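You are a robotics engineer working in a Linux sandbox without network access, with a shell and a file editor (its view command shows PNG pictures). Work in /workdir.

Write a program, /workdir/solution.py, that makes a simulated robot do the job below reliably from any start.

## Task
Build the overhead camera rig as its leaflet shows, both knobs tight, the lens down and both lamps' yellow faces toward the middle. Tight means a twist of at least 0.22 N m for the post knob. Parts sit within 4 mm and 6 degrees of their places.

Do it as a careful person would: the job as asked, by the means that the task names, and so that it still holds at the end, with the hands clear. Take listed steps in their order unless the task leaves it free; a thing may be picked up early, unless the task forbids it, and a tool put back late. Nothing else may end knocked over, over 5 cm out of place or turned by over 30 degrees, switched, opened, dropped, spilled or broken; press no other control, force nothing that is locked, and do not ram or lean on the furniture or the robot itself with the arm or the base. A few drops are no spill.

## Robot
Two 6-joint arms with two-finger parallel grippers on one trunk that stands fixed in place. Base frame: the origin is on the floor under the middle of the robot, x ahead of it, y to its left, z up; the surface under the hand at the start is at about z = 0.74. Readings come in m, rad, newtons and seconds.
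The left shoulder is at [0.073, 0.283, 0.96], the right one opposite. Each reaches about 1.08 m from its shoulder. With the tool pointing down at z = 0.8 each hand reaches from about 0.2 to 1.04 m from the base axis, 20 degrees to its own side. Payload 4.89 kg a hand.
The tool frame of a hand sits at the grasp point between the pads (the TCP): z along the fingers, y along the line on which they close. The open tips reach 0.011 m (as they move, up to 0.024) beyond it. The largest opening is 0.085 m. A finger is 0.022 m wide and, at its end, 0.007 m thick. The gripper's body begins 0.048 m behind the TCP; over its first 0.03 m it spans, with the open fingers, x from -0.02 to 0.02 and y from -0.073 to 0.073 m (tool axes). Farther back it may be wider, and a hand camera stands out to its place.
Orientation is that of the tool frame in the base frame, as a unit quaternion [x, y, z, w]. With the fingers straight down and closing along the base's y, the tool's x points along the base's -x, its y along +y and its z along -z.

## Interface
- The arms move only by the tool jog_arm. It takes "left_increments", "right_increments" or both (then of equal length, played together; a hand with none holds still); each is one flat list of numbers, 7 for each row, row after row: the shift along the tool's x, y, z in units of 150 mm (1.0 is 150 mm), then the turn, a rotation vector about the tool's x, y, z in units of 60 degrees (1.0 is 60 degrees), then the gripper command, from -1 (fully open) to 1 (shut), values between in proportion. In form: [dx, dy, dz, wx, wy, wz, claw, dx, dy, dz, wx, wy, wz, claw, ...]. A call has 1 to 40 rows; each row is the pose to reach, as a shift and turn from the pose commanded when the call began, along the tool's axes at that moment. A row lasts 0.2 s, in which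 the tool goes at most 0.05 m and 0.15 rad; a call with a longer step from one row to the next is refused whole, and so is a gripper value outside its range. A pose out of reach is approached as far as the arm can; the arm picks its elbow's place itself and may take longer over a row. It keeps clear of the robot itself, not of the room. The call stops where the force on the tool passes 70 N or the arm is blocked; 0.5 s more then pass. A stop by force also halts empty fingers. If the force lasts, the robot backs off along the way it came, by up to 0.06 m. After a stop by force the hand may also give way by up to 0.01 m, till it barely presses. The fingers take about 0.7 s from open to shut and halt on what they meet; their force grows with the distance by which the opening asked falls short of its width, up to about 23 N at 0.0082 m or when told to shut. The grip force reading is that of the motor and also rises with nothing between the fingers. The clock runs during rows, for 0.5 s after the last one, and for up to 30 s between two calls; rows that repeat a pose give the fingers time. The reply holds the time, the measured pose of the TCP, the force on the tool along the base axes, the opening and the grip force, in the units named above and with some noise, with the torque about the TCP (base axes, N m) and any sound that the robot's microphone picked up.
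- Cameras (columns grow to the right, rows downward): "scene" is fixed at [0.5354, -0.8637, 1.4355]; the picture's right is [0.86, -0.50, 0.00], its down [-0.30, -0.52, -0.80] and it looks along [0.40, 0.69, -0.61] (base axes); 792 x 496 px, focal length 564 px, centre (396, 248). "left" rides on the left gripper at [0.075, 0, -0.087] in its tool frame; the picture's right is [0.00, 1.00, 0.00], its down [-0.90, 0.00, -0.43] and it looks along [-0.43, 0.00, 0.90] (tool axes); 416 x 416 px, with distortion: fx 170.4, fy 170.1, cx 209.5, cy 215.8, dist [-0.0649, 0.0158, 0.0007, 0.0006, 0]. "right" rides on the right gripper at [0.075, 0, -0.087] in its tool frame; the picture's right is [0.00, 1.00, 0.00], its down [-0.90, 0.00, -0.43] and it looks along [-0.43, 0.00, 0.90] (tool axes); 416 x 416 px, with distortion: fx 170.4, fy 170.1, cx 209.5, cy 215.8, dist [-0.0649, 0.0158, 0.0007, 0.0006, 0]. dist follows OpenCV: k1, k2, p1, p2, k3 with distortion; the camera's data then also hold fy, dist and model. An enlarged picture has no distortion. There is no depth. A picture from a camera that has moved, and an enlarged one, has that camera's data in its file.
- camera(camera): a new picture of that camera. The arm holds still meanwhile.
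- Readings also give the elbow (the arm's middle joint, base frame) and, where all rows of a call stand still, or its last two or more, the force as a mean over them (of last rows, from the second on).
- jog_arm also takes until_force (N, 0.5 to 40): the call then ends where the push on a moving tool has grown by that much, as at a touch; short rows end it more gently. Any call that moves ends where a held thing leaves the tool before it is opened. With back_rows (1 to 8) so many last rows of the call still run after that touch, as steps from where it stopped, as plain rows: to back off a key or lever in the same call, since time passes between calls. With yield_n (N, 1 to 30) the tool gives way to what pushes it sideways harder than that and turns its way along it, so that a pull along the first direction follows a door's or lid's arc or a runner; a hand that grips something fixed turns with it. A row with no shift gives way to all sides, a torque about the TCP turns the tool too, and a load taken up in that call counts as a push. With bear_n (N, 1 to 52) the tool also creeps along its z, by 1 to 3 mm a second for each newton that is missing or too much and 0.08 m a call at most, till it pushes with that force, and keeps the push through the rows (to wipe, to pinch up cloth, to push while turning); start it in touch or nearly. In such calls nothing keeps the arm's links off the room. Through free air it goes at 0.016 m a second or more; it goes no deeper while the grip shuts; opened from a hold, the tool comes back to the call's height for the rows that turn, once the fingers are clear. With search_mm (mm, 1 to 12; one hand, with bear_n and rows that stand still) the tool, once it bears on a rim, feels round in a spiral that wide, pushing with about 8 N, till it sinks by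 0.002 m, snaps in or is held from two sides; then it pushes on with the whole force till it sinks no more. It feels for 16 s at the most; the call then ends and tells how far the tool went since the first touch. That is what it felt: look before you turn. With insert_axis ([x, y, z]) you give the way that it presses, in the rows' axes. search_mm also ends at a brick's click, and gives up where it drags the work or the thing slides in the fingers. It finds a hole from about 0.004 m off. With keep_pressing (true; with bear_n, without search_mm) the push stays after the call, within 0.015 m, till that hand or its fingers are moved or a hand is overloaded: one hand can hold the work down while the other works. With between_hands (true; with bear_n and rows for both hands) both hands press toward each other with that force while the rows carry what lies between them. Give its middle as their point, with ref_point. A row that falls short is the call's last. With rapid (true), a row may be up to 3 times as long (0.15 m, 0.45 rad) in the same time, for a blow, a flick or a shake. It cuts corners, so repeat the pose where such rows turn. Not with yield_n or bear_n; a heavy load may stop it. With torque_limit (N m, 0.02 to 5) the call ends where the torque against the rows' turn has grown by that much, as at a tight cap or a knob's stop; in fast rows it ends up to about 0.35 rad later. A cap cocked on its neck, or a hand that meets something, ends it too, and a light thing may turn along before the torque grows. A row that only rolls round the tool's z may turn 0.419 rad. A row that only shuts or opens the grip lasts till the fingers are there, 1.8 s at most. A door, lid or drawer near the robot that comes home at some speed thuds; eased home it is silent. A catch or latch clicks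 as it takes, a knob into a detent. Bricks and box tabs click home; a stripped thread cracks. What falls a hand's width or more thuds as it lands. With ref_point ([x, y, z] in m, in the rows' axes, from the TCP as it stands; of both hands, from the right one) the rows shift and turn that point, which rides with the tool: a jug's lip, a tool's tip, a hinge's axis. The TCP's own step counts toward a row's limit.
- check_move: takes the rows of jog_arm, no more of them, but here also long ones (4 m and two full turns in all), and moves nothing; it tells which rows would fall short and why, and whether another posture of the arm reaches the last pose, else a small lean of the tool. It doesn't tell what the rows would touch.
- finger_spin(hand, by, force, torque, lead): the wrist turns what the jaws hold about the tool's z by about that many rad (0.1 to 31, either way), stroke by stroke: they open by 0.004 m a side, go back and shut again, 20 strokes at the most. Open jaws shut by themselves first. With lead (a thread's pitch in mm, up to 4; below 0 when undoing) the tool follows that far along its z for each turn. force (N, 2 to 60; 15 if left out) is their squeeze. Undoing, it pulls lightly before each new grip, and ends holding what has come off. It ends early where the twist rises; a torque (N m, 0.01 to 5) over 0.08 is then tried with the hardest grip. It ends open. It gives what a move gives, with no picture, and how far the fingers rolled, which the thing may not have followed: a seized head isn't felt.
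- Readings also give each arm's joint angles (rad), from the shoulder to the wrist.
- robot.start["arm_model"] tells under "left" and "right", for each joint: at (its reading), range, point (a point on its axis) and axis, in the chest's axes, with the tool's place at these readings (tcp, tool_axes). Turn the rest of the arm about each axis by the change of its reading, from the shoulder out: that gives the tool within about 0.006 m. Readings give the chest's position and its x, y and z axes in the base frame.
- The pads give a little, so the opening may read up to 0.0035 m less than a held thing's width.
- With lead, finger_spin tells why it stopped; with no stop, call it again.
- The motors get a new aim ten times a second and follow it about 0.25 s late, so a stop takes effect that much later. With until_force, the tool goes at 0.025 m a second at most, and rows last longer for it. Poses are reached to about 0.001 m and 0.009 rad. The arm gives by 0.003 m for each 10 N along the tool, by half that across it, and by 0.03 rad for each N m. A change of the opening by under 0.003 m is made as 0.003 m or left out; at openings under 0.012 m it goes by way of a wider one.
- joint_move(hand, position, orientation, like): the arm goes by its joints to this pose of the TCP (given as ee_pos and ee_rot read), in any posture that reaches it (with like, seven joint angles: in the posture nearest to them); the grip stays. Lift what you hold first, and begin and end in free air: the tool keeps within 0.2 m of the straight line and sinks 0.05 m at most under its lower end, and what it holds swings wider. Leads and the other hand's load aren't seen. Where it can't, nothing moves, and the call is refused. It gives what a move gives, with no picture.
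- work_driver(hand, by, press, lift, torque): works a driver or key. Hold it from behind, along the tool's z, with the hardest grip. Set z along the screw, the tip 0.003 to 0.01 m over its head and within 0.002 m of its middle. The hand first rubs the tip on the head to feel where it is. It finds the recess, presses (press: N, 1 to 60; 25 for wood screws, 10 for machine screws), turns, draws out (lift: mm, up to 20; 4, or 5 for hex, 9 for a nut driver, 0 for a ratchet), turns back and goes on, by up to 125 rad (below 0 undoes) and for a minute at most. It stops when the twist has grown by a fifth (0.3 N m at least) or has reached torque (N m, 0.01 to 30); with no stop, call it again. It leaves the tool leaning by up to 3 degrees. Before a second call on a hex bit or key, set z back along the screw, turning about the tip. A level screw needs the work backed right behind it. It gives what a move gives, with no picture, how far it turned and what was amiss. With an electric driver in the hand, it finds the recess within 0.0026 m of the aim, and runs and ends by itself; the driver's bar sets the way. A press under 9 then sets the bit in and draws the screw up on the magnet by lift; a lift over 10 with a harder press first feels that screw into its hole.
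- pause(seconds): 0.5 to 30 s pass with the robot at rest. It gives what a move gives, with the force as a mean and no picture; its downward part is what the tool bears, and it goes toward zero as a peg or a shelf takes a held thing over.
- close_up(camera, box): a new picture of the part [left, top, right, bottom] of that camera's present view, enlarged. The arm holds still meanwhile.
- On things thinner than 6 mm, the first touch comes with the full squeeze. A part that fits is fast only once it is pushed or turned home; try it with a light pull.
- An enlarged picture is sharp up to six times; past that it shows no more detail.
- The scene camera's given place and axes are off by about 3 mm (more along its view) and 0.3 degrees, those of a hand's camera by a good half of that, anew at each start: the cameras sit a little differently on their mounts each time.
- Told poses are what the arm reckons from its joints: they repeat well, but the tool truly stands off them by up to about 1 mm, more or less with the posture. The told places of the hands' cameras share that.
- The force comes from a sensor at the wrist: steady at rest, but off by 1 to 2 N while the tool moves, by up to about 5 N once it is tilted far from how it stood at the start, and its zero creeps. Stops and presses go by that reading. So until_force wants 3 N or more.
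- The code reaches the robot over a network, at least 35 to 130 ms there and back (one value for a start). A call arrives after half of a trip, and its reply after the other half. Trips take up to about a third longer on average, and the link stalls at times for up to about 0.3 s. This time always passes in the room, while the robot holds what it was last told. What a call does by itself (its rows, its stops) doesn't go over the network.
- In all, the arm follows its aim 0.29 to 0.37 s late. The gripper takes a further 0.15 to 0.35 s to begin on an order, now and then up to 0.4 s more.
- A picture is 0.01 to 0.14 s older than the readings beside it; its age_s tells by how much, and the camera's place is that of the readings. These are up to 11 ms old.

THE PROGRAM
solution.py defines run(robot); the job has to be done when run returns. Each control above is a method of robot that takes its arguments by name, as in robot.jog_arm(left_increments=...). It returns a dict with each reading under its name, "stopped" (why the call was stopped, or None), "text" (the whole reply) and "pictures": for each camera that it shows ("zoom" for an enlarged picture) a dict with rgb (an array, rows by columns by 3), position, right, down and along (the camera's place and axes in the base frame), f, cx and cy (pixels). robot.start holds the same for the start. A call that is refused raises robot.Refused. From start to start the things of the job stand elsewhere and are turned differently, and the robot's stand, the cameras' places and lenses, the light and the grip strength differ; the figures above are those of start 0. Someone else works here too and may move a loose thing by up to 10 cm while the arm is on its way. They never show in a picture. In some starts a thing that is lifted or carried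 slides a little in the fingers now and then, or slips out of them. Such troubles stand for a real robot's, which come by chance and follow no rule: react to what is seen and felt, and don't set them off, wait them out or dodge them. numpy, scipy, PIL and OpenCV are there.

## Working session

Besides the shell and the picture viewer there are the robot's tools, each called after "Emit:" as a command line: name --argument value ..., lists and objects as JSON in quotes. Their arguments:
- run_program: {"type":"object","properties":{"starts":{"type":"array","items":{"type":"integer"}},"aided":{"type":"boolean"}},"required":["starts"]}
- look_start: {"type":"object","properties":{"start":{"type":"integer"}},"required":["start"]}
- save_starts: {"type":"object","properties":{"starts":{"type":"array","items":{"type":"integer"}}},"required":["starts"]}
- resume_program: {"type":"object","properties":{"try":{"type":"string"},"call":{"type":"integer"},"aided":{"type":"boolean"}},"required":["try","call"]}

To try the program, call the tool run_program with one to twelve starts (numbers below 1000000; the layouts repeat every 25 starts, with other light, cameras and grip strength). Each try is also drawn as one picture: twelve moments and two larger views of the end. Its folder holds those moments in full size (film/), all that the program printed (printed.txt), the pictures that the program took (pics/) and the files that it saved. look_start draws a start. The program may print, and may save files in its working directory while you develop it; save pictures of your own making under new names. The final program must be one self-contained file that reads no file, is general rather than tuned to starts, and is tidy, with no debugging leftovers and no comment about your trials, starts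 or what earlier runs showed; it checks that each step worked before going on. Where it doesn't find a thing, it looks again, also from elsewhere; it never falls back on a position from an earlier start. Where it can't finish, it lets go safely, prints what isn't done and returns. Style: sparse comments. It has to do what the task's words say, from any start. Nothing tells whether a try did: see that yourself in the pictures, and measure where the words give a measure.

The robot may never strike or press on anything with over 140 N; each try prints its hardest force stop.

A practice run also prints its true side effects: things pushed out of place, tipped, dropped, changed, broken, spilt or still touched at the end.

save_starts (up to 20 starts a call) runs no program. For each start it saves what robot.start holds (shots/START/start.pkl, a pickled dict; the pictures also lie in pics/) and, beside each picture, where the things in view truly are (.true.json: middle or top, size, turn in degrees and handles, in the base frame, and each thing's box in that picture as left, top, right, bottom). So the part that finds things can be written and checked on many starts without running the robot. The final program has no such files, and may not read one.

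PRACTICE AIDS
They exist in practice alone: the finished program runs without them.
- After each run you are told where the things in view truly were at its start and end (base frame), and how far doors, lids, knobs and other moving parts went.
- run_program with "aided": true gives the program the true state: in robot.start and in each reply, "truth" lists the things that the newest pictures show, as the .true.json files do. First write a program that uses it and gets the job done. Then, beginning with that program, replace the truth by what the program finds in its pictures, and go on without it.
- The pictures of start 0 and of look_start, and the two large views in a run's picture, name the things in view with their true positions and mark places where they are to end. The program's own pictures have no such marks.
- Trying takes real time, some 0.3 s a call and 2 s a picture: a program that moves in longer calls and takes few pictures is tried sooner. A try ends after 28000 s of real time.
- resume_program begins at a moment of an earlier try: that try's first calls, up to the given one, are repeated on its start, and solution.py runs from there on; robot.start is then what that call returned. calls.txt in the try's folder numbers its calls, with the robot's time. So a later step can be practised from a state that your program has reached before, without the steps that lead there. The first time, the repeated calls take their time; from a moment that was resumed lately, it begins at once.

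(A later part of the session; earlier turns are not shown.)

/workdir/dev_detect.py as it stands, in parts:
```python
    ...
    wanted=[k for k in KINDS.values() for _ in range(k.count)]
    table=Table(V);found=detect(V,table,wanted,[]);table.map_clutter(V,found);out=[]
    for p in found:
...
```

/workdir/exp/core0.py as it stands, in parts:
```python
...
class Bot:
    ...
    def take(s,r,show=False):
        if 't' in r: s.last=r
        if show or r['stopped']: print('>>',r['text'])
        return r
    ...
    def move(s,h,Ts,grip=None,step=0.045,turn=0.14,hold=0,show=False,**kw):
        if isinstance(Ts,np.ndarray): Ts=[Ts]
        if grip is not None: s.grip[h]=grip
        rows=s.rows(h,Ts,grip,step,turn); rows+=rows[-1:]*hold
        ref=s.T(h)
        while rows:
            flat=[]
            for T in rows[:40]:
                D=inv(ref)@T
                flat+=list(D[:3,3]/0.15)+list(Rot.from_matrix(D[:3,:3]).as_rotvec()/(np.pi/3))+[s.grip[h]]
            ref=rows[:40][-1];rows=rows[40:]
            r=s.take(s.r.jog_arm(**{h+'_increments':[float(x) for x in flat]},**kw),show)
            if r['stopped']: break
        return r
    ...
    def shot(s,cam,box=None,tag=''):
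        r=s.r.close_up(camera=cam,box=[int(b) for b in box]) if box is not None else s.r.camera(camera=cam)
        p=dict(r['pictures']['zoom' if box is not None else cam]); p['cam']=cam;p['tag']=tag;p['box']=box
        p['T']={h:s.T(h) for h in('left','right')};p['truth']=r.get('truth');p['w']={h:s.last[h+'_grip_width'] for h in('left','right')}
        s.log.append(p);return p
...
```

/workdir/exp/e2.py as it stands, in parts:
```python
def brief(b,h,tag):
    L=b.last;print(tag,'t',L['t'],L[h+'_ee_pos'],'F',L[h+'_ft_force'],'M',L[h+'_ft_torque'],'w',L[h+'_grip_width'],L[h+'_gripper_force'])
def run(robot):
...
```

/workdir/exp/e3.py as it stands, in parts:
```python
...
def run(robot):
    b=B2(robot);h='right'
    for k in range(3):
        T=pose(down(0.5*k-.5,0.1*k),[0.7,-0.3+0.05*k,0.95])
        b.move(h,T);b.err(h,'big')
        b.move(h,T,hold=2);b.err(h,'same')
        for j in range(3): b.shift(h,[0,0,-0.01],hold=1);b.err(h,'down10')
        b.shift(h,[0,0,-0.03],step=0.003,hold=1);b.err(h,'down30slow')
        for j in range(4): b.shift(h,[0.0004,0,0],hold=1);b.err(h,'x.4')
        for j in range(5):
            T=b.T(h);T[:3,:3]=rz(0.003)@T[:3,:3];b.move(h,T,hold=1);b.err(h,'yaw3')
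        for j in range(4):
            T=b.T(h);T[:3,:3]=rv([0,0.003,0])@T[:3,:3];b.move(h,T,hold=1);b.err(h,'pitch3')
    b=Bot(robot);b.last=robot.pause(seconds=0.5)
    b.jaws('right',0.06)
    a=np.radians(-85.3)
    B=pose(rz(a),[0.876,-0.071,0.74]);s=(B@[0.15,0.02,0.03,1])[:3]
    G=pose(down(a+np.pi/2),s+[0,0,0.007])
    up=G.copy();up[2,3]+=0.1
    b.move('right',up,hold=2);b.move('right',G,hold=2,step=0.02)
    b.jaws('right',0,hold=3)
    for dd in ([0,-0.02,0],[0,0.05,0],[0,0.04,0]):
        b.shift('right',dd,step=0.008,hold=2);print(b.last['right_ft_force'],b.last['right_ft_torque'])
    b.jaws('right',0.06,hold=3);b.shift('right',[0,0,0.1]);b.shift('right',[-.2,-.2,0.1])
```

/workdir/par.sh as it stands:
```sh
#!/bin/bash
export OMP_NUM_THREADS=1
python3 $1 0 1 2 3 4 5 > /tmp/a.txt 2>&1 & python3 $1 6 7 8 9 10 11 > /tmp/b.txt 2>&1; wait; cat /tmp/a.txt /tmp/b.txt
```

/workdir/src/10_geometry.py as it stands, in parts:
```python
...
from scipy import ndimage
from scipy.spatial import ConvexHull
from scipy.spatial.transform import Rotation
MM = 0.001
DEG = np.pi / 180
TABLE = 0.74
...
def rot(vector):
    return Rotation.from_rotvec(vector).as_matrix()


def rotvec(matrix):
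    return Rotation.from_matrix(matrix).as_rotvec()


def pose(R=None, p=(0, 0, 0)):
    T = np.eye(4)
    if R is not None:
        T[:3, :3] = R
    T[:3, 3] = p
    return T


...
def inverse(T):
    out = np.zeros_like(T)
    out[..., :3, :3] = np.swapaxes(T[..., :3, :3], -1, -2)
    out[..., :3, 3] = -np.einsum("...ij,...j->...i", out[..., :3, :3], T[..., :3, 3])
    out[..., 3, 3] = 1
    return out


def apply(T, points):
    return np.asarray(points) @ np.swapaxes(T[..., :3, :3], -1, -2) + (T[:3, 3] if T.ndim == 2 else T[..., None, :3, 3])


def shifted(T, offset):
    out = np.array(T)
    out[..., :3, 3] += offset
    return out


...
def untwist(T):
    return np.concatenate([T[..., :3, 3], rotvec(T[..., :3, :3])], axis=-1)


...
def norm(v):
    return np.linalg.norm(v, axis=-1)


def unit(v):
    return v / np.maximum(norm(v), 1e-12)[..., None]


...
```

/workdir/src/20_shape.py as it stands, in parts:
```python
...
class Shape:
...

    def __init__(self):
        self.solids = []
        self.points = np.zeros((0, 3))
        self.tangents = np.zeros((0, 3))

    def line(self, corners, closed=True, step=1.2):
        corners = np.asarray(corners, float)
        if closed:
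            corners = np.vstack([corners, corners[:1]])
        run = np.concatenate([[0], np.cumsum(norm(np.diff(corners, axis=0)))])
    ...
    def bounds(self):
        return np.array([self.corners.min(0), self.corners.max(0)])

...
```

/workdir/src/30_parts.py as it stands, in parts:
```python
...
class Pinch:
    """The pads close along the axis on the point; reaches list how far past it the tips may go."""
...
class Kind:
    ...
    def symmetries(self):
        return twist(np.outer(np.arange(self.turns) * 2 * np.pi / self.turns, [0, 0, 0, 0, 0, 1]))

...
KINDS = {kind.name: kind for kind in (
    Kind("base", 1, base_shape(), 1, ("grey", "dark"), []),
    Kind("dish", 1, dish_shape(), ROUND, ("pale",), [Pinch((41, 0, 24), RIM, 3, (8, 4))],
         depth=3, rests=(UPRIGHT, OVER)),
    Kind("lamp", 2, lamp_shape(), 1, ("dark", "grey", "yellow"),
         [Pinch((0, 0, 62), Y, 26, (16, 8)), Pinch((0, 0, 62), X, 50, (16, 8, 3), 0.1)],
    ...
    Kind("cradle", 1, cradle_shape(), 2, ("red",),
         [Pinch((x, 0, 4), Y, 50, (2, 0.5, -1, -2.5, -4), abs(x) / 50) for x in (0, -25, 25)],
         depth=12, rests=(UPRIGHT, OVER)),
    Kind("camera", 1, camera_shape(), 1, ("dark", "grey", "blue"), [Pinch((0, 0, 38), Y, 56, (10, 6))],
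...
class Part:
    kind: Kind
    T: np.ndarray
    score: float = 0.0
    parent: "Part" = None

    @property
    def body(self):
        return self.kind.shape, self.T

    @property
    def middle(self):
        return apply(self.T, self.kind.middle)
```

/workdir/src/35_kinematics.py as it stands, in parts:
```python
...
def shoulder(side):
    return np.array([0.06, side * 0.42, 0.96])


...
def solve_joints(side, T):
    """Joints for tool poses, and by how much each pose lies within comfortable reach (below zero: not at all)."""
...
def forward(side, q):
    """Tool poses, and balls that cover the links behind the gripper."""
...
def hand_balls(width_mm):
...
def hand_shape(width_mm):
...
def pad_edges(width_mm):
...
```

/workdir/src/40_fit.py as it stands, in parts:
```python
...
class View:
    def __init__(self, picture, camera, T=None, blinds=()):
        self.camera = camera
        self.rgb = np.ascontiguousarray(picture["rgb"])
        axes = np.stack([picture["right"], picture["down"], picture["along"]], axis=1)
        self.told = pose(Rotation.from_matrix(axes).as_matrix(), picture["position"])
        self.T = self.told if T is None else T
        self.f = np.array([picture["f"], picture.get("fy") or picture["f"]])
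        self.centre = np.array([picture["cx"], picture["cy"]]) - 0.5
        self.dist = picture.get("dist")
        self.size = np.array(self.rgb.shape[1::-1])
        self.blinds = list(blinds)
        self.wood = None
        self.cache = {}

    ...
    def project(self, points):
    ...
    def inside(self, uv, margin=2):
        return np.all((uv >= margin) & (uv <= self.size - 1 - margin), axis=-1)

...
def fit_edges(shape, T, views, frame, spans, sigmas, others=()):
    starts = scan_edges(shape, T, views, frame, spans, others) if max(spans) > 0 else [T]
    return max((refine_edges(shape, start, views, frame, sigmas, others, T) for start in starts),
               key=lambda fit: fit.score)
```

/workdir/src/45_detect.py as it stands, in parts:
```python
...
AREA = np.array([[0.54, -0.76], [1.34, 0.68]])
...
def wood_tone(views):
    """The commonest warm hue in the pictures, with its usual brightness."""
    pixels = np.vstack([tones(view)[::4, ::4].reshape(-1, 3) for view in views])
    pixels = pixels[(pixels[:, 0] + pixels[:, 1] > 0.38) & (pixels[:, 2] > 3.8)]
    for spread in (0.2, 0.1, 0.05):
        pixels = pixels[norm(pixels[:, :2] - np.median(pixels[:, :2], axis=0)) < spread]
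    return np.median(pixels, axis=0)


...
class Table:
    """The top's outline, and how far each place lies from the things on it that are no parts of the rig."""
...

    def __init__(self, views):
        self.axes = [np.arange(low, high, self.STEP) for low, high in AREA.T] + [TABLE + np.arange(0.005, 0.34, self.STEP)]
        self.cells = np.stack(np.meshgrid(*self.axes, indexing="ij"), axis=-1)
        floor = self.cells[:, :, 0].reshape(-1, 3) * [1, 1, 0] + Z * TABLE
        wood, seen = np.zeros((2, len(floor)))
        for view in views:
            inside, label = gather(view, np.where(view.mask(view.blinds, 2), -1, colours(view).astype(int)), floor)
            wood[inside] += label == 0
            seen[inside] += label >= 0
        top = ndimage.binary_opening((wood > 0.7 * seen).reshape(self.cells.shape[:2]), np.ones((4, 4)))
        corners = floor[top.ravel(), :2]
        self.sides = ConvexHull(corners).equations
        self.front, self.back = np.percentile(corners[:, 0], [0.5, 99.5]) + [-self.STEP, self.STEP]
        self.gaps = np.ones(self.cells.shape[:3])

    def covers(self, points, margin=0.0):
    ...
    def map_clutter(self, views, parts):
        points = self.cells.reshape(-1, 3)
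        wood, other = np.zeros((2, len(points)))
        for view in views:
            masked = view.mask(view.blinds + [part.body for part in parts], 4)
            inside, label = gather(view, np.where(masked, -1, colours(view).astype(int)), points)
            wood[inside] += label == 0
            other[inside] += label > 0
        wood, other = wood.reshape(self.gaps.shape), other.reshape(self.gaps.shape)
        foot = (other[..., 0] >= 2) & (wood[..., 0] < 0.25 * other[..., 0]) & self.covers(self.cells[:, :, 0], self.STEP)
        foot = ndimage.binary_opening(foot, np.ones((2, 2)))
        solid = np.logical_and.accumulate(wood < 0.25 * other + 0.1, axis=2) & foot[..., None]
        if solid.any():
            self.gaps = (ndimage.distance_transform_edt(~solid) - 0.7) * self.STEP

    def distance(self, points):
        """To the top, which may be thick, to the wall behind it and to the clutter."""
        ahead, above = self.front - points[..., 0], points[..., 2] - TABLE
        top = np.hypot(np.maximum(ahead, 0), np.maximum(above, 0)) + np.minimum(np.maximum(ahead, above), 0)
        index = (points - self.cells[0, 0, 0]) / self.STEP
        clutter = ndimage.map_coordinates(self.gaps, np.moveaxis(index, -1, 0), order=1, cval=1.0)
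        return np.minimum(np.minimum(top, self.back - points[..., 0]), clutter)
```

View /workdir/pics/a.png

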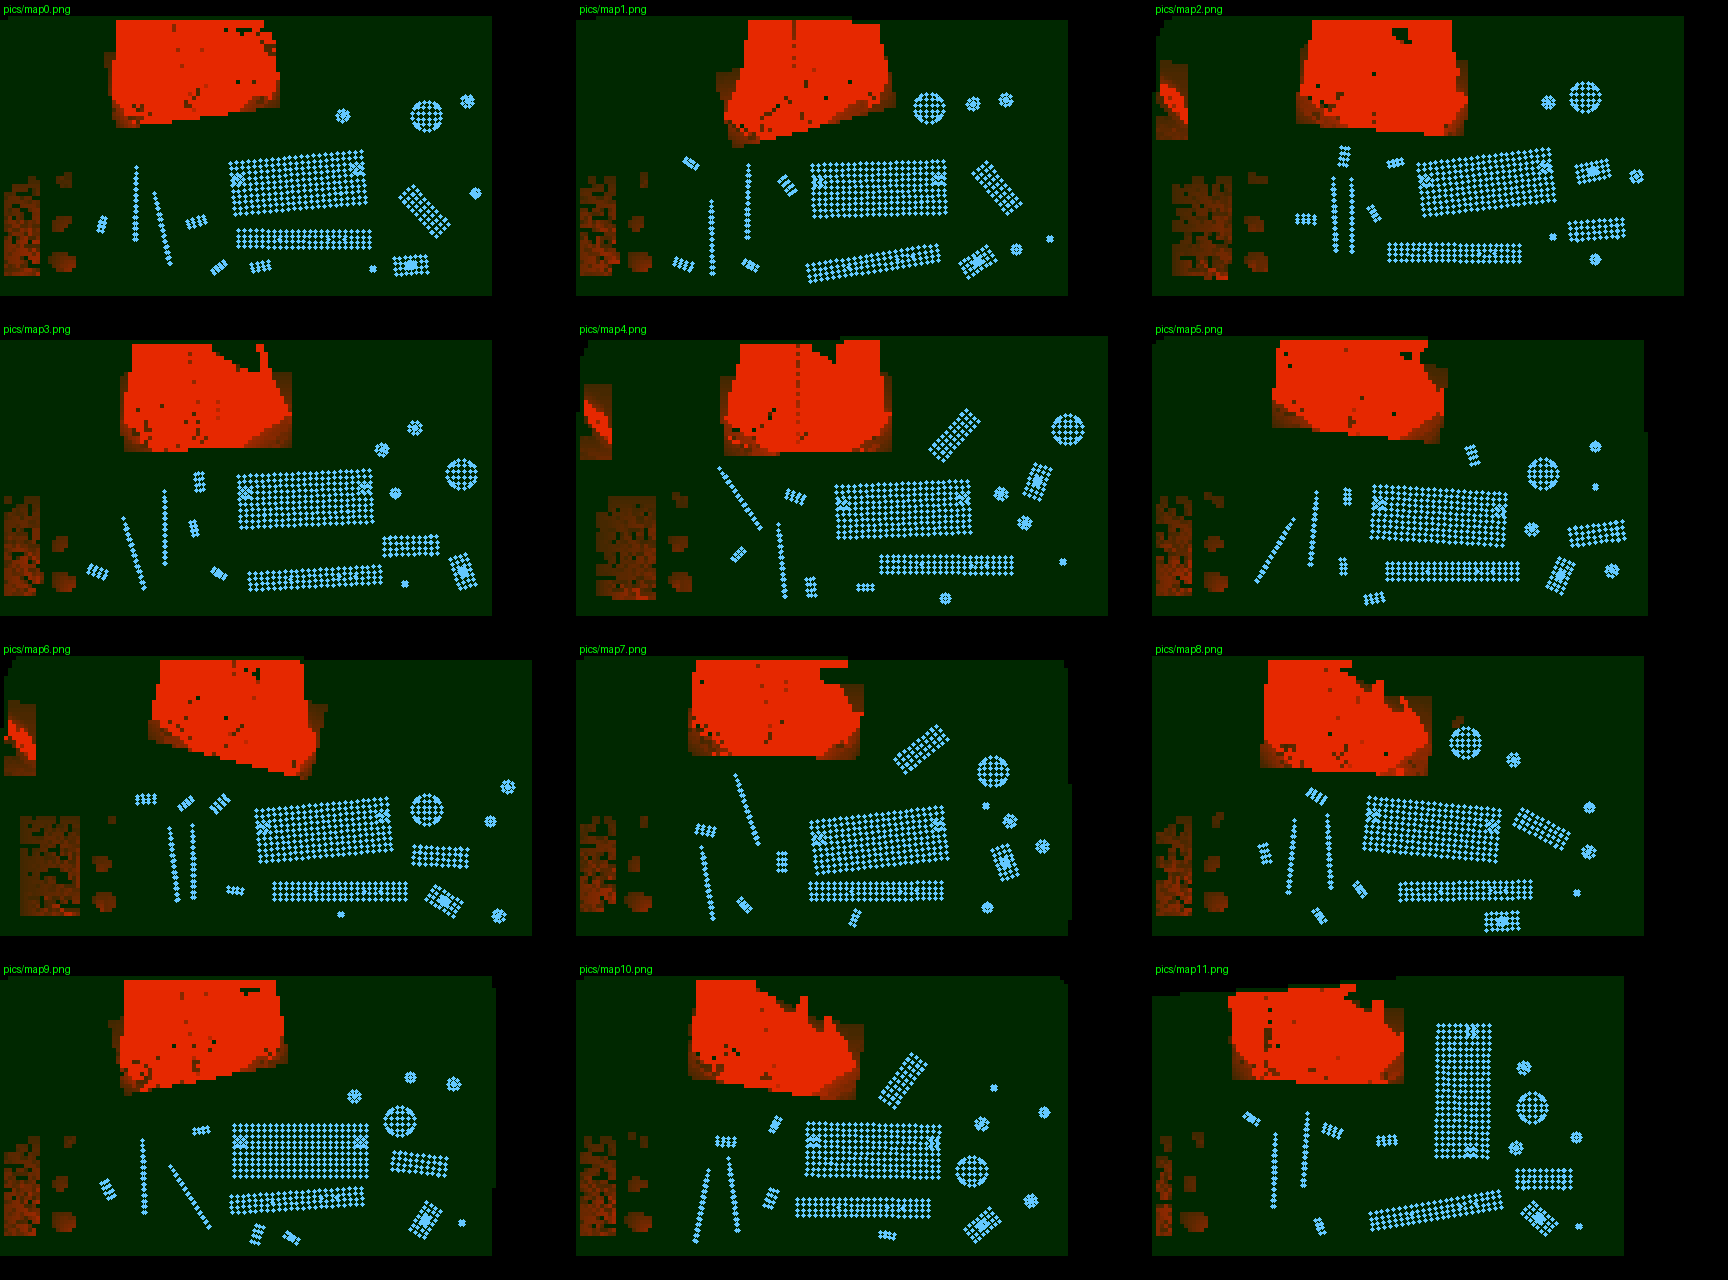

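```bash
cd /workdir
python3 - <<'EOF'
p='/workdir/src/45_detect.py';s=open(p).read()
s=s.replace('''    def __init__(self, views):
        self.axes = [np.arange(low, high, self.STEP) for low, high in AREA.T] + [TABLE + np.arange(0.005, 0.34, self.STEP)]
        self.cells = np.stack(np.meshgrid(*self.axes, indexing="ij"), axis=-1)
        floor =''','''    def __init__(self):
        axes = [np.arange(low, high, self.STEP) for low, high in AREA.T] + [TABLE + np.arange(0.005, 0.34, self.STEP)]
        self.cells = np.stack(np.meshgrid(*axes, indexing="ij"), axis=-1)
        self.gaps = np.ones(self.cells.shape[:3])
        self.front, self.back = AREA[:, 0]
        self.sides = None

    def map_outline(self, views):
        floor =''').replace('''[-self.STEP, self.STEP]
        self.gaps = np.ones(self.cells.shape[:3])
''','''[-self.STEP, self.STEP]
''').replace('''        if solid.any():
''','''        solid[..., :4] |= ndimage.binary_dilation(foot)[..., None]
        if solid.any():
''')
open(p,'w').write(s)
p='/workdir/src/30_parts.py';s=open(p).read()
s=s.replace('''[Pinch((x, 0, 4), Y, 50, (2, 0.5, -1, -2.5, -4), abs(x) / 50) for x in (0, -25, 25)],''','''[Pinch((x, 0, 4), Y, 50, (2, 0.5, -1, -2.5, -4), abs(x) / 50) for x in (0, -25, 25)]
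         + [Pinch((50.5, 0, 15), X, 5, (4, 2, 0), 2.0)],''')
s=s.replace('''    parent: "Part" = None
''','')
open(p,'w').write(s)
EOF
sed -i 's/table=Table(V);found=detect/table=Table();table.map_outline(V);found=detect/' dev_detect.py
cat > src/50_arm.py <<'EOF'


# ---------------------------------------------------------------- driving an arm

class Trouble(Exception):
    """Something did not go as planned; a new look and a new try may mend it."""


def between(A, B, shares):
    shares = np.asarray(shares, float)[:, None]
    out = np.repeat(A[None], len(shares), axis=0)
    out[:, :3, :3] = A[:3, :3] @ rot(shares * rotvec(A[:3, :3].T @ B[:3, :3]))
    out[:, :3, 3] += shares * (B[:3, 3] - A[:3, 3])
    return out


def line(A, B, step):
    turn = norm(rotvec(A[:3, :3].T @ B[:3, :3]))
    count = int(max(norm(B[:3, 3] - A[:3, 3]) / step, turn / min(0.13, step * 8))) + 1
    return list(between(A, B, np.arange(1, count + 1) / count))


class Link:
    """The robot's controls, with its newest readings."""

    def __init__(self, robot):
        self.robot = robot
        self.readings = robot.start

    def call(self, control, **arguments):
        try:
            reply = getattr(self.robot, control)(**arguments)
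        except self.robot.Refused as refusal:
            raise Trouble(f"{control} was refused: {refusal}") from None
        if "t" in reply:
            self.readings = reply
        return reply

    def play(self, paths, **options):
        """Takes each arm through its tool poses and tells why it stopped early, if it did."""
        origins = {arm: arm.T for arm in paths}
        for first in range(0, len(next(iter(paths.values()))), 40):
            rows = {}
            for arm, path in paths.items():
                part = np.array(path[first:first + 40])
                steps = untwist(inverse(origins[arm]) @ part) / np.repeat([0.15, np.pi / 3], 3)
                rows[arm.name + "_increments"] = np.c_[steps, np.full(len(part), arm.claw)].ravel().tolist()
                origins[arm] = part[-1]
            stopped = self.call("jog_arm", **rows, **options)["stopped"]
            if stopped:
                return stopped
        return None


class Arm:
    def __init__(self, link, name):
        self.link, self.name = link, name
        self.side = 1 if name == "left" else -1
        self.lens = View(link.readings["pictures"][name], name)
        self.mount = self.told_mount = inverse(self.T) @ self.lens.told
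        self.wood = None
        self.claw = -1.0
        self.load = None
        self.held = None

    def reading(self, what):
        return np.array(self.link.readings[f"{self.name}_{what}"], float)

    @property
    def T(self):
        return pose(Rotation.from_quat(self.reading("ee_rot")).as_matrix(), self.reading("ee_pos"))

    @property
    def joints(self):
        return solve_joints(self.side, self.T)[0]

    @property
    def width(self):
        return float(self.reading("grip_width"))

    @property
    def force(self):
        return self.reading("ft_force")

    @property
    def balls(self):
        """Balls in the tool's frame that cover the gripper and its load."""
        balls = hand_balls(round(self.width / MM))
        if self.load is None:
            return balls
        own = self.load.kind.shape.balls
        return np.vstack([balls, np.c_[apply(self.held, own[:, :3]), own[:, 3]]])

    def play(self, path, **options):
        return self.link.play({self: path}, **options)

    def glide(self, T, step=0.015, hold=2, **options):
        return self.play(line(self.T, T, step) + [T] * hold, **options)

    def jaws(self, width):
        self.claw = float(np.clip(1 - 2 * width / OPEN, -1, 1))
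        self.play([self.T])
        self.play([self.T] * 2)

    def settle(self, goal, point=(0, 0, 0)):
        """Trims the pose, in the steps that the arm can make, so that a point of the tool's frame comes right."""
        for _ in range(4):
            error = inverse(self.T) @ goal
            turn = rotvec(error[:3, :3])
            turn[np.abs(turn) < 0.0048] = 0
            shift = apply(error, point) - rot(turn) @ point
            shift[np.abs(shift) < 0.65 * MM] = 0
            if not (turn.any() or shift.any()):
                return
            self.glide(self.T @ pose(rot(turn), shift), step=0.008)

    def picture(self, box):
        reply = self.link.call("close_up", camera=self.name, box=[int(v) for v in box])
        view = View(reply["pictures"]["zoom"], self.name)
        view.tool = view.told @ inverse(self.told_mount)
        view.T = view.tool @ self.mount
        view.blinds = [(hand_shape(round(self.width / MM)), view.tool)]
        view.wood = self.wood
        return view

    def look(self, points, margin=10):
        """An enlarged picture of those of the points that the camera sees."""
        self.lens.T = self.T @ self.mount
        uv = self.lens.project(points)
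        uv = uv[self.lens.inside(uv) & ((points - self.lens.eye) @ self.lens.T[:3, 2] > 0.02)]
        if not len(uv):
            raise Trouble("the place is out of the camera's view")
        size = np.clip(np.ptp(uv, axis=0).max() + 2 * margin, 72, self.lens.size.min() - 4)
        corner = np.clip((uv.min(0) + uv.max(0) - size) / 2, 2, self.lens.size - 2 - size)
        return self.picture([*corner, *(corner + size)])

    def calibrate(self):
        """Finds where the camera truly sits, from how it sees the open pads."""
        self.link.call("pause", seconds=0.6)
        pads = pad_edges(round(self.width / MM, 1))
        view = self.look(apply(self.T, pads.points), margin=16)
        view.T, view.blinds = view.told, []
        fit = fit_edges(pads, self.T, [view], self.T, [7 * MM] * 3 + [0] * 3, [4 * MM] * 3 + [0.001] * 3)
        if fit.score > 0.45:
            self.told_mount = inverse(self.T) @ view.told
            self.mount = inverse(fit.T) @ view.told
        return fit.score > 0.45
EOF
sed -i 's/^        self.wood = None\n        self.cache/&/' src/40_fit.py
python3 - <<'EOF'
p='/workdir/src/40_fit.py';s=open(p).read()
s=s.replace("        self.wood = None\n","        self.tool = None\n        self.wood = None\n")
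open(p,'w').write(s)
EOF
cat > src/55_plan.py <<'EOF'


# ---------------------------------------------------------------- free ways and grips

FAR = 0.06
BACK = 0.045
SLACKS = (0.024, 0.014, 0.008)


def arm_balls(side, q, balls):
    T, links = forward(side, q)
    return np.concatenate([apply(T, balls[:, :3]), links], axis=-2), np.r_[balls[:, 3], LINK_RADII]


def gap_to_parts(centres, radii, parts):
    points = centres.reshape(-1, 3)
    room = np.broadcast_to(radii + FAR, centres.shape[:-1]).flatten()
    for part in parts:
        shape = part.kind.shape
        near = np.flatnonzero(norm(points - part.middle) < room + norm(shape.bounds[1] - part.kind.middle))
        room[near] = np.minimum(room[near], shape.distance(apply(inverse(part.T), points[near])))
    return (room.reshape(centres.shape[:-1]) - radii).min(-1)


def gap_to_table(centres, radii, table):
    return (table.distance(centres) - radii).min(-1)


def gap_to_balls(centres, radii, others, other_radii):
    large, other_large = radii > 0.013, other_radii > 0.013
    apart = norm(centres[..., large, None, :] - others[..., None, other_large, :])
    return (apart - radii[large, None] - other_radii[other_large]).min((-1, -2))


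class Router:
    """A way through free air, in straight stretches of the joints."""

    def __init__(self, arm, goal, table, parts, other):
        self.side, self.balls, self.table, self.parts = arm.side, arm.balls, table, parts
        self.other = arm_balls(other.side, other.joints, other.balls)
        self.ceiling = TABLE + (0.095 if arm.load is None else 0.0)
        self.tools = np.array([arm.T, goal])
        self.ends = solve_joints(self.side, self.tools)[0]
        self.end_gaps = self.gaps(self.ends)

    def gaps(self, q):
        centres, radii = arm_balls(self.side, q, self.balls)
        return np.stack([gap_to_parts(centres, radii, self.parts), gap_to_table(centres, radii, self.table),
                         gap_to_balls(centres, radii, *self.other) - 0.02,
                         (centres[..., 2] - radii).min(-1) - self.ceiling + 0.02], axis=-1)

    def clear(self, q, margin):
        away = norm(forward(self.side, q)[0][:, None, :3, 3] - self.tools[:, :3, 3])
        needed = (self.end_gaps - 1.5 * MM + away[..., None] * [0.15, 0.15, 0.15, 0.4]).min(1)
        return np.all(self.gaps(q) >= np.minimum(needed, margin), axis=-1)

    def stretch(self, a, b, step):
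        centres = arm_balls(self.side, np.linspace(a, b, 5), self.balls)[0]
        return np.linspace(a, b, int(norm(np.diff(centres, axis=0)).max(1).sum() / step) + 2)

    def stations(self):
        tools = []
        for share, turn in itertools.product((0, 0.5, 1), repeat=2):
            T = forward(self.side, self.ends[0] + turn * (self.ends[1] - self.ends[0]))[0]
            T[:3, 3] = self.tools[0, :3, 3] + share * (self.tools[1, :3, 3] - self.tools[0, :3, 3])
            inward = unit((shoulder(self.side) - T[:3, 3]) * [1, 1, 0])
            tools += [shifted(T, Z * rise + inward * back)
                      for rise in (0.0, 0.03, 0.07, 0.12, 0.19, 0.27) for back in (0, 0.06, 0.14, 0.24)]
        tools = np.array(tools)
        chance = np.random.default_rng(0)
        tools = np.concatenate([tools, shifted(tools, chance.normal(0, 0.06, (len(tools), 3)))])
        q, spare = solve_joints(self.side, tools)
        return q[(spare > 0) & (tools[:, 0, 3] > 0.36)]

    def corners(self, margin):
        stations = self.stations()
        nodes = np.vstack([self.ends, stations[self.clear(stations, margin)]])
        places = np.c_[forward(self.side, nodes)[0][:, :3, 3], 0.1 * nodes[:, 3:]]
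        lengths = norm(places[:, None] - places) + 0.05
        checked = set()
        for _ in range(400):
            before = dijkstra(lengths, indices=1, return_predecessors=True)[1]
            if before[0] < 0:
                break
            way = [0]
            while way[-1] != 1:
                way.append(before[way[-1]])
            for i, j in zip(way, way[1:]):
                if (i, j) not in checked and not self.clear(self.stretch(nodes[i], nodes[j], 0.012), margin).all():
                    lengths[i, j] = lengths[j, i] = 0
                    break
                checked.add((i, j))
            else:
                return nodes[way]
        return None

    def rows(self):
        """Tool poses for the way, closer together where it is narrow."""
        corners = next((way for way in map(self.corners, (0.025, 0.01)) if way is not None), None)
        if corners is None:
            raise Trouble("there is no free way")
        rows = []
        for a, b in zip(corners, corners[1:]):
            q = self.stretch(a, b, 0.003)
            tools = forward(self.side, q)[0]
            moves = untwist(inverse(tools[:-1]) @ tools[1:])
            room = ndimage.minimum_filter1d(self.gaps(q)[1:, :3].min(1), 11)
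            pace = np.clip(0.008 + 0.6 * room, 0.008, 0.042)
            time = np.cumsum(np.maximum(norm(moves[:, :3]) / pace, norm(moves[:, 3:]) / (pace * 3)) + 1e-9)
            at = np.interp(np.linspace(0, time[-1], int(time[-1]) + 2)[1:], np.r_[0, time], np.linspace(0, 1, len(q)))
            rows += [*forward(self.side, a + at[:, None] * (b - a))[0], tools[-1], tools[-1]]
        return rows


@dataclass
class Grips:
    poses: np.ndarray
    widths: np.ndarray
    costs: np.ndarray


def make_grips(shape, pinches):
    found = []
    for pinch in pinches:
        axis = np.array(pinch.axis, float)
        down = unit(axis * axis[2] - Z)
        balls = hand_balls(round(pinch.width))
        body = balls[balls[:, 3] > 0.01]
        for flip, angle, reach in itertools.product((1, -1), range(0, 360, 10), pinch.reaches):
            z = rot(axis * angle * DEG) @ down
            G = pose(np.stack([np.cross(flip * axis, z), flip * axis, z], axis=1),
                     np.array(pinch.point) * MM - z * (tip(pinch.width * MM) - reach * MM))
            if (shape.distance(apply(G, body[:, :3])) - body[:, 3]).min() > 2 * MM:
                found.append((G, pinch.width * MM, pinch.cost + 0.03 * (pinch.reaches[0] - reach)))
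    return Grips(*map(np.array, zip(*found)))


@lru_cache
def grips_of(kind):
    return make_grips(kind.shape, kind.pinches)


def backed(T, by=BACK):
    return shifted(T, -by * T[..., :3, 2])


@dataclass
class Access:
    """For each grip on a part at some place: the cost of having the tool there, its pose and its opening."""
    costs: np.ndarray
    tools: np.ndarray
    openings: np.ndarray


def tool_access(side, tools, widths, rise, table, parts, supports=()):
    """Costs and openings for tool poses that are come to along the fingers and left upward, or the reverse."""
    stops = np.stack([tools, backed(tools, BACK / 2), backed(tools), shifted(tools, Z * rise / 2), shifted(tools, Z * rise)], 1)
    q, spare = solve_joints(side, stops)
    costs, openings = np.full(len(tools), np.inf), np.zeros(len(tools))
    others = [part for part in parts if part not in supports]
    possible = (spare.min(1) > 0) & (tools[:, 2, 2] < 0.1) & (np.ptp(q[..., 5], axis=1) < 1)
    for width in np.unique(widths):
        chosen = np.flatnonzero(possible & (widths == width))
        shut = arm_balls(side, q[chosen], hand_balls(round(width / MM)))
        low = np.minimum(gap_to_table(*shut, table), gap_to_parts(*shut, supports)).min(1, initial=1)
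        body = (shut[0][..., shut[1] > 0.01, :], shut[1][shut[1] > 0.01])
        narrow = np.minimum(gap_to_parts(*shut, others), gap_to_table(*body, table) - 4 * MM).min(1, initial=1)
        keep = (low > 1.4 * MM) & (narrow > 2.5 * MM)
        chosen, narrow = chosen[keep], narrow[keep]
        for slack in SLACKS:
            opening = min(OPEN, width + slack)
            wide = arm_balls(side, q[chosen, :3], hand_balls(round(opening / MM)))
            low = np.minimum(gap_to_table(*wide, table), gap_to_parts(*wide, supports)).min(1, initial=1)
            room = np.minimum(narrow, gap_to_parts(*wide, others).min(1, initial=1))
            cost = 80 * (np.maximum(0.012 - room, 0) + 0.4 * (SLACKS[0] - slack)) ** 1.2
            cost = np.where((room > 2.5 * MM) & (low > 1.4 * MM), cost, np.inf)
            better = cost < costs[chosen]
            costs[chosen[better]], openings[chosen[better]] = cost[better], opening
    lean = np.arccos(np.clip(-tools[:, 2, 2], -1, 1))
    strain = 15 * np.maximum(0.02 - spare.min(1), 0) + 0.04 * np.abs(q[:, 0, 5]) + 0.3 * q[:, 0, 4] ** 2
    return costs + 0.5 * lean ** 2 + strain, openings


def access(side, kind, T, rise, table, parts, supports=(), allowed=None):
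    grips = grips_of(kind)
    chosen = np.arange(len(grips.costs)) if allowed is None else np.flatnonzero(allowed)
    tools = T @ kind.symmetries[:, None] @ grips.poses[chosen]
    costs, openings = (values.reshape(tools.shape[:2]) for values in tool_access(
        side, tools.reshape(-1, 4, 4), np.tile(grips.widths[chosen], kind.turns), rise, table, parts, supports))
    best = costs.argmin(0), np.arange(len(chosen))
    out = Access(np.full(len(grips.costs), np.inf), np.zeros_like(grips.poses), np.zeros(len(grips.costs)))
    out.costs[chosen], out.tools[chosen], out.openings[chosen] = costs[best], tools[best], openings[best]
    return out


@dataclass
class Carry:
    """One arm takes a part with the tool at one pose and lets go of it at another."""
    cost: float
    side: int
    width: float
    take: np.ndarray
    take_opening: float
    put: np.ndarray
    put_opening: float


def best_carry(side, kind, take, put):
    grips = grips_of(kind)
    costs = grips.costs + take.costs + put.costs
    k = costs.argmin()
    return Carry(costs[k], side, grips.widths[k], take.tools[k], take.openings[k], put.tools[k], put.openings[k])
EOF
sed -i 's/^from scipy.spatial import ConvexHull/from scipy.sparse.csgraph import dijkstra\nfrom scipy.spatial import ConvexHull/' src/10_geometry.py
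./par.sh dev_detect.py | cut -c1-20
cat >> dev_common.py <<'EOF'
def load_scene(s):
    parts,td=pickle.load(open(f'/workdir/scenes/scene{s}.pkl','rb'));table=Table();table.__dict__.update(td)
    return table,[Part(KINDS[n],T) for n,T in parts]
EOF
mkdir -p scenes; cp /tmp/scene*.pkl scenes/
python3 - <<'EOF'
from dev_common import *
import time
d=pickle.load(open('shots/0/start.pkl','rb'))
for h,sd in(('left',1),('right',-1)):
    T=pose(Rotation.from_quat(d[h+'_ee_rot']).as_matrix(),d[h+'_ee_pos']);q,sp=solve_joints(sd,T);print(np.round(q,3).tolist(),d[h+'_joint angles'],np.abs(forward(sd,q)[0]-T).max())
rng=np.random.default_rng(0);q=rng.uniform([-.5,0,.5,-.5,-.8,-2.5],[.5,.8,1.5,1.2,.8,2.5],(100,6));print(np.abs(solve_joints(1,forward(1,q)[0])[0]-q).max())
for s in range(12):
    table,parts=load_scene(s);t=time.time();out=[]
    for p in parts:
        if p.kind.name=='base': continue
        r=[]
        for sd in(1,-1):
            a=access(sd,p.kind,p.T,.03,table,[o for o in parts if o is not p]);c=a.costs+grips_of(p.kind).costs;k=c.argmin();r.append((c[k],np.arccos(-a.tools[k,2,2])/DEG))
        c,l=min(r);out.append(f'{p.kind.name[:4]} {c:.1f}/{l:.0f}')
    print(s,f'{time.time()-t:.1f}s',' '.join(out))
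EOF
```

```text
0 62s 15 base0.57 ba
1 30s 15 base0.65 ba
2 21s 15 base0.58 ba
3 18s 15 base0.65 ba
4 18s 15 base0.61 ba
5 21s 15 base0.57 ba
6 42s 15 base0.58 ba
7 55s 15 base0.54 ca
8 17s 15 base0.62 ba
9 15s 15 base0.65 ba
10 19s 15 base0.68 b
11 16s 15 base0.66 b
[0.093, 0.169, 1.561, 0.0, 0.0, 0.091] [-0.094, 0.169, 0.0, 1.56, 1.73, 1.571, -0.091] 1.1102230246251565e-16
[0.036, 0.202, 1.75, 0.0, 0.0, 0.036] [0.037, 0.202, 0.0, 1.751, 1.951, 1.571, 0.037] 1.1102230246251565e-16
2.886579864025407e-15
0 4.4s bar 0.1/0 came 0.1/0 dish 0.1/21 crad 0.0/0 knob 0.4/30 knob 0.2/30 wind 0.0/0 hood 0.0/0 hood 0.1/0 post 0.1/0 post 0.2/0 lamp 0.0/0 lamp 0.0/0 micr 0.0/0
1 2.8s bar 0.0/0 came 0.0/0 dish 0.1/27 crad 0.1/0 knob 0.3/40 knob 0.3/40 wind 0.0/0 hood 0.0/0 hood 0.0/0 post 0.1/0 post 0.1/0 lamp 0.0/0 lamp 0.0/10 micr 0.0/0
2 3.7s bar 0.0/0 came 0.0/0 dish 0.2/27 crad 0.4/10 knob 0.0/0 knob 0.5/30 wind 0.0/0 hood 0.1/10 hood 0.0/10 post 0.7/20 post 0.5/0 lamp 0.0/10 lamp 0.2/20 micr 0.0/0
3 3.3s bar 0.0/0 came 0.0/0 dish 0.1/18 crad 0.1/0 knob 0.1/30 knob 0.1/20 wind 0.0/0 hood 0.1/10 hood 0.0/10 post 0.4/30 post 0.1/0 lamp 0.0/0 lamp 0.0/0 micr 0.0/0
4 3.1s bar 0.3/0 came 0.0/0 dish 0.1/21 crad 1.2/30 knob 0.0/10 knob 0.0/0 wind 0.0/0 hood 0.1/0 hood 0.0/0 post 0.1/0 post 0.1/0 lamp 0.0/0 lamp 0.0/0 micr 0.0/0
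5 1.9s bar 0.1/0 came 0.0/0 dish 0.1/18 crad 0.0/0 knob 0.0/0 knob 0.0/0 wind 0.1/20 hood 0.1/30 hood 0.0/0 post 0.1/0 post 0.1/0 lamp 0.0/0 lamp 0.0/0 micr 0.0/0
6 3.1s bar 0.7/10 came 0.0/0 dish 0.1/18 crad 0.4/20 knob 0.0/0 knob 0.0/10 wind 0.0/0 hood 0.1/0 hood 0.3/10 post 0.3/0 post 0.3/0 lamp 0.1/10 lamp 0.0/0 micr 0.0/0
7 2.5s came 0.0/0 dish 0.1/18 crad 2.2/30 knob 0.0/10 knob 0.0/0 wind 0.0/0 hood 0.2/0 hood 0.0/0 post 0.1/0 post 0.1/0 lamp 0.0/10 lamp 0.0/0 micr 0.0/0 bar 0.2/0
8 2.5s bar 0.0/0 came 0.0/0 dish 0.4/43 crad 0.0/0 knob 0.0/0 knob 0.1/30 wind 0.0/0 hood 0.2/10 hood 0.0/0 post 0.1/10 post 0.1/0 lamp 0.0/10 lamp 0.0/0 micr 0.0/0
9 3.5s bar 0.2/0 came 0.0/0 dish 0.1/18 crad 0.1/0 knob 0.1/20 knob 0.1/20 wind 0.1/30 hood 0.0/0 hood 0.1/30 post 0.2/10 post 0.1/0 lamp 0.0/0 lamp 0.1/0 micr 0.0/0
10 2.3s bar 0.0/0 came 0.0/0 dish 0.1/18 crad 2.2/30 knob 0.0/0 knob 0.0/0 wind 0.0/10 hood 0.0/0 hood 0.2/0 post 0.1/0 post 0.1/0 lamp 0.0/10 lamp 0.0/0 micr 0.1/20
11 2.5s bar 0.0/0 came 0.0/0 dish 0.1/18 crad 0.4/20 knob 0.4/40 knob 0.0/0 wind 0.0/0 hood 0.1/0 hood 0.1/0 post 0.1/0 post 0.1/0 lamp 0.0/0 lamp 0.0/0 micr 0.0/0
```

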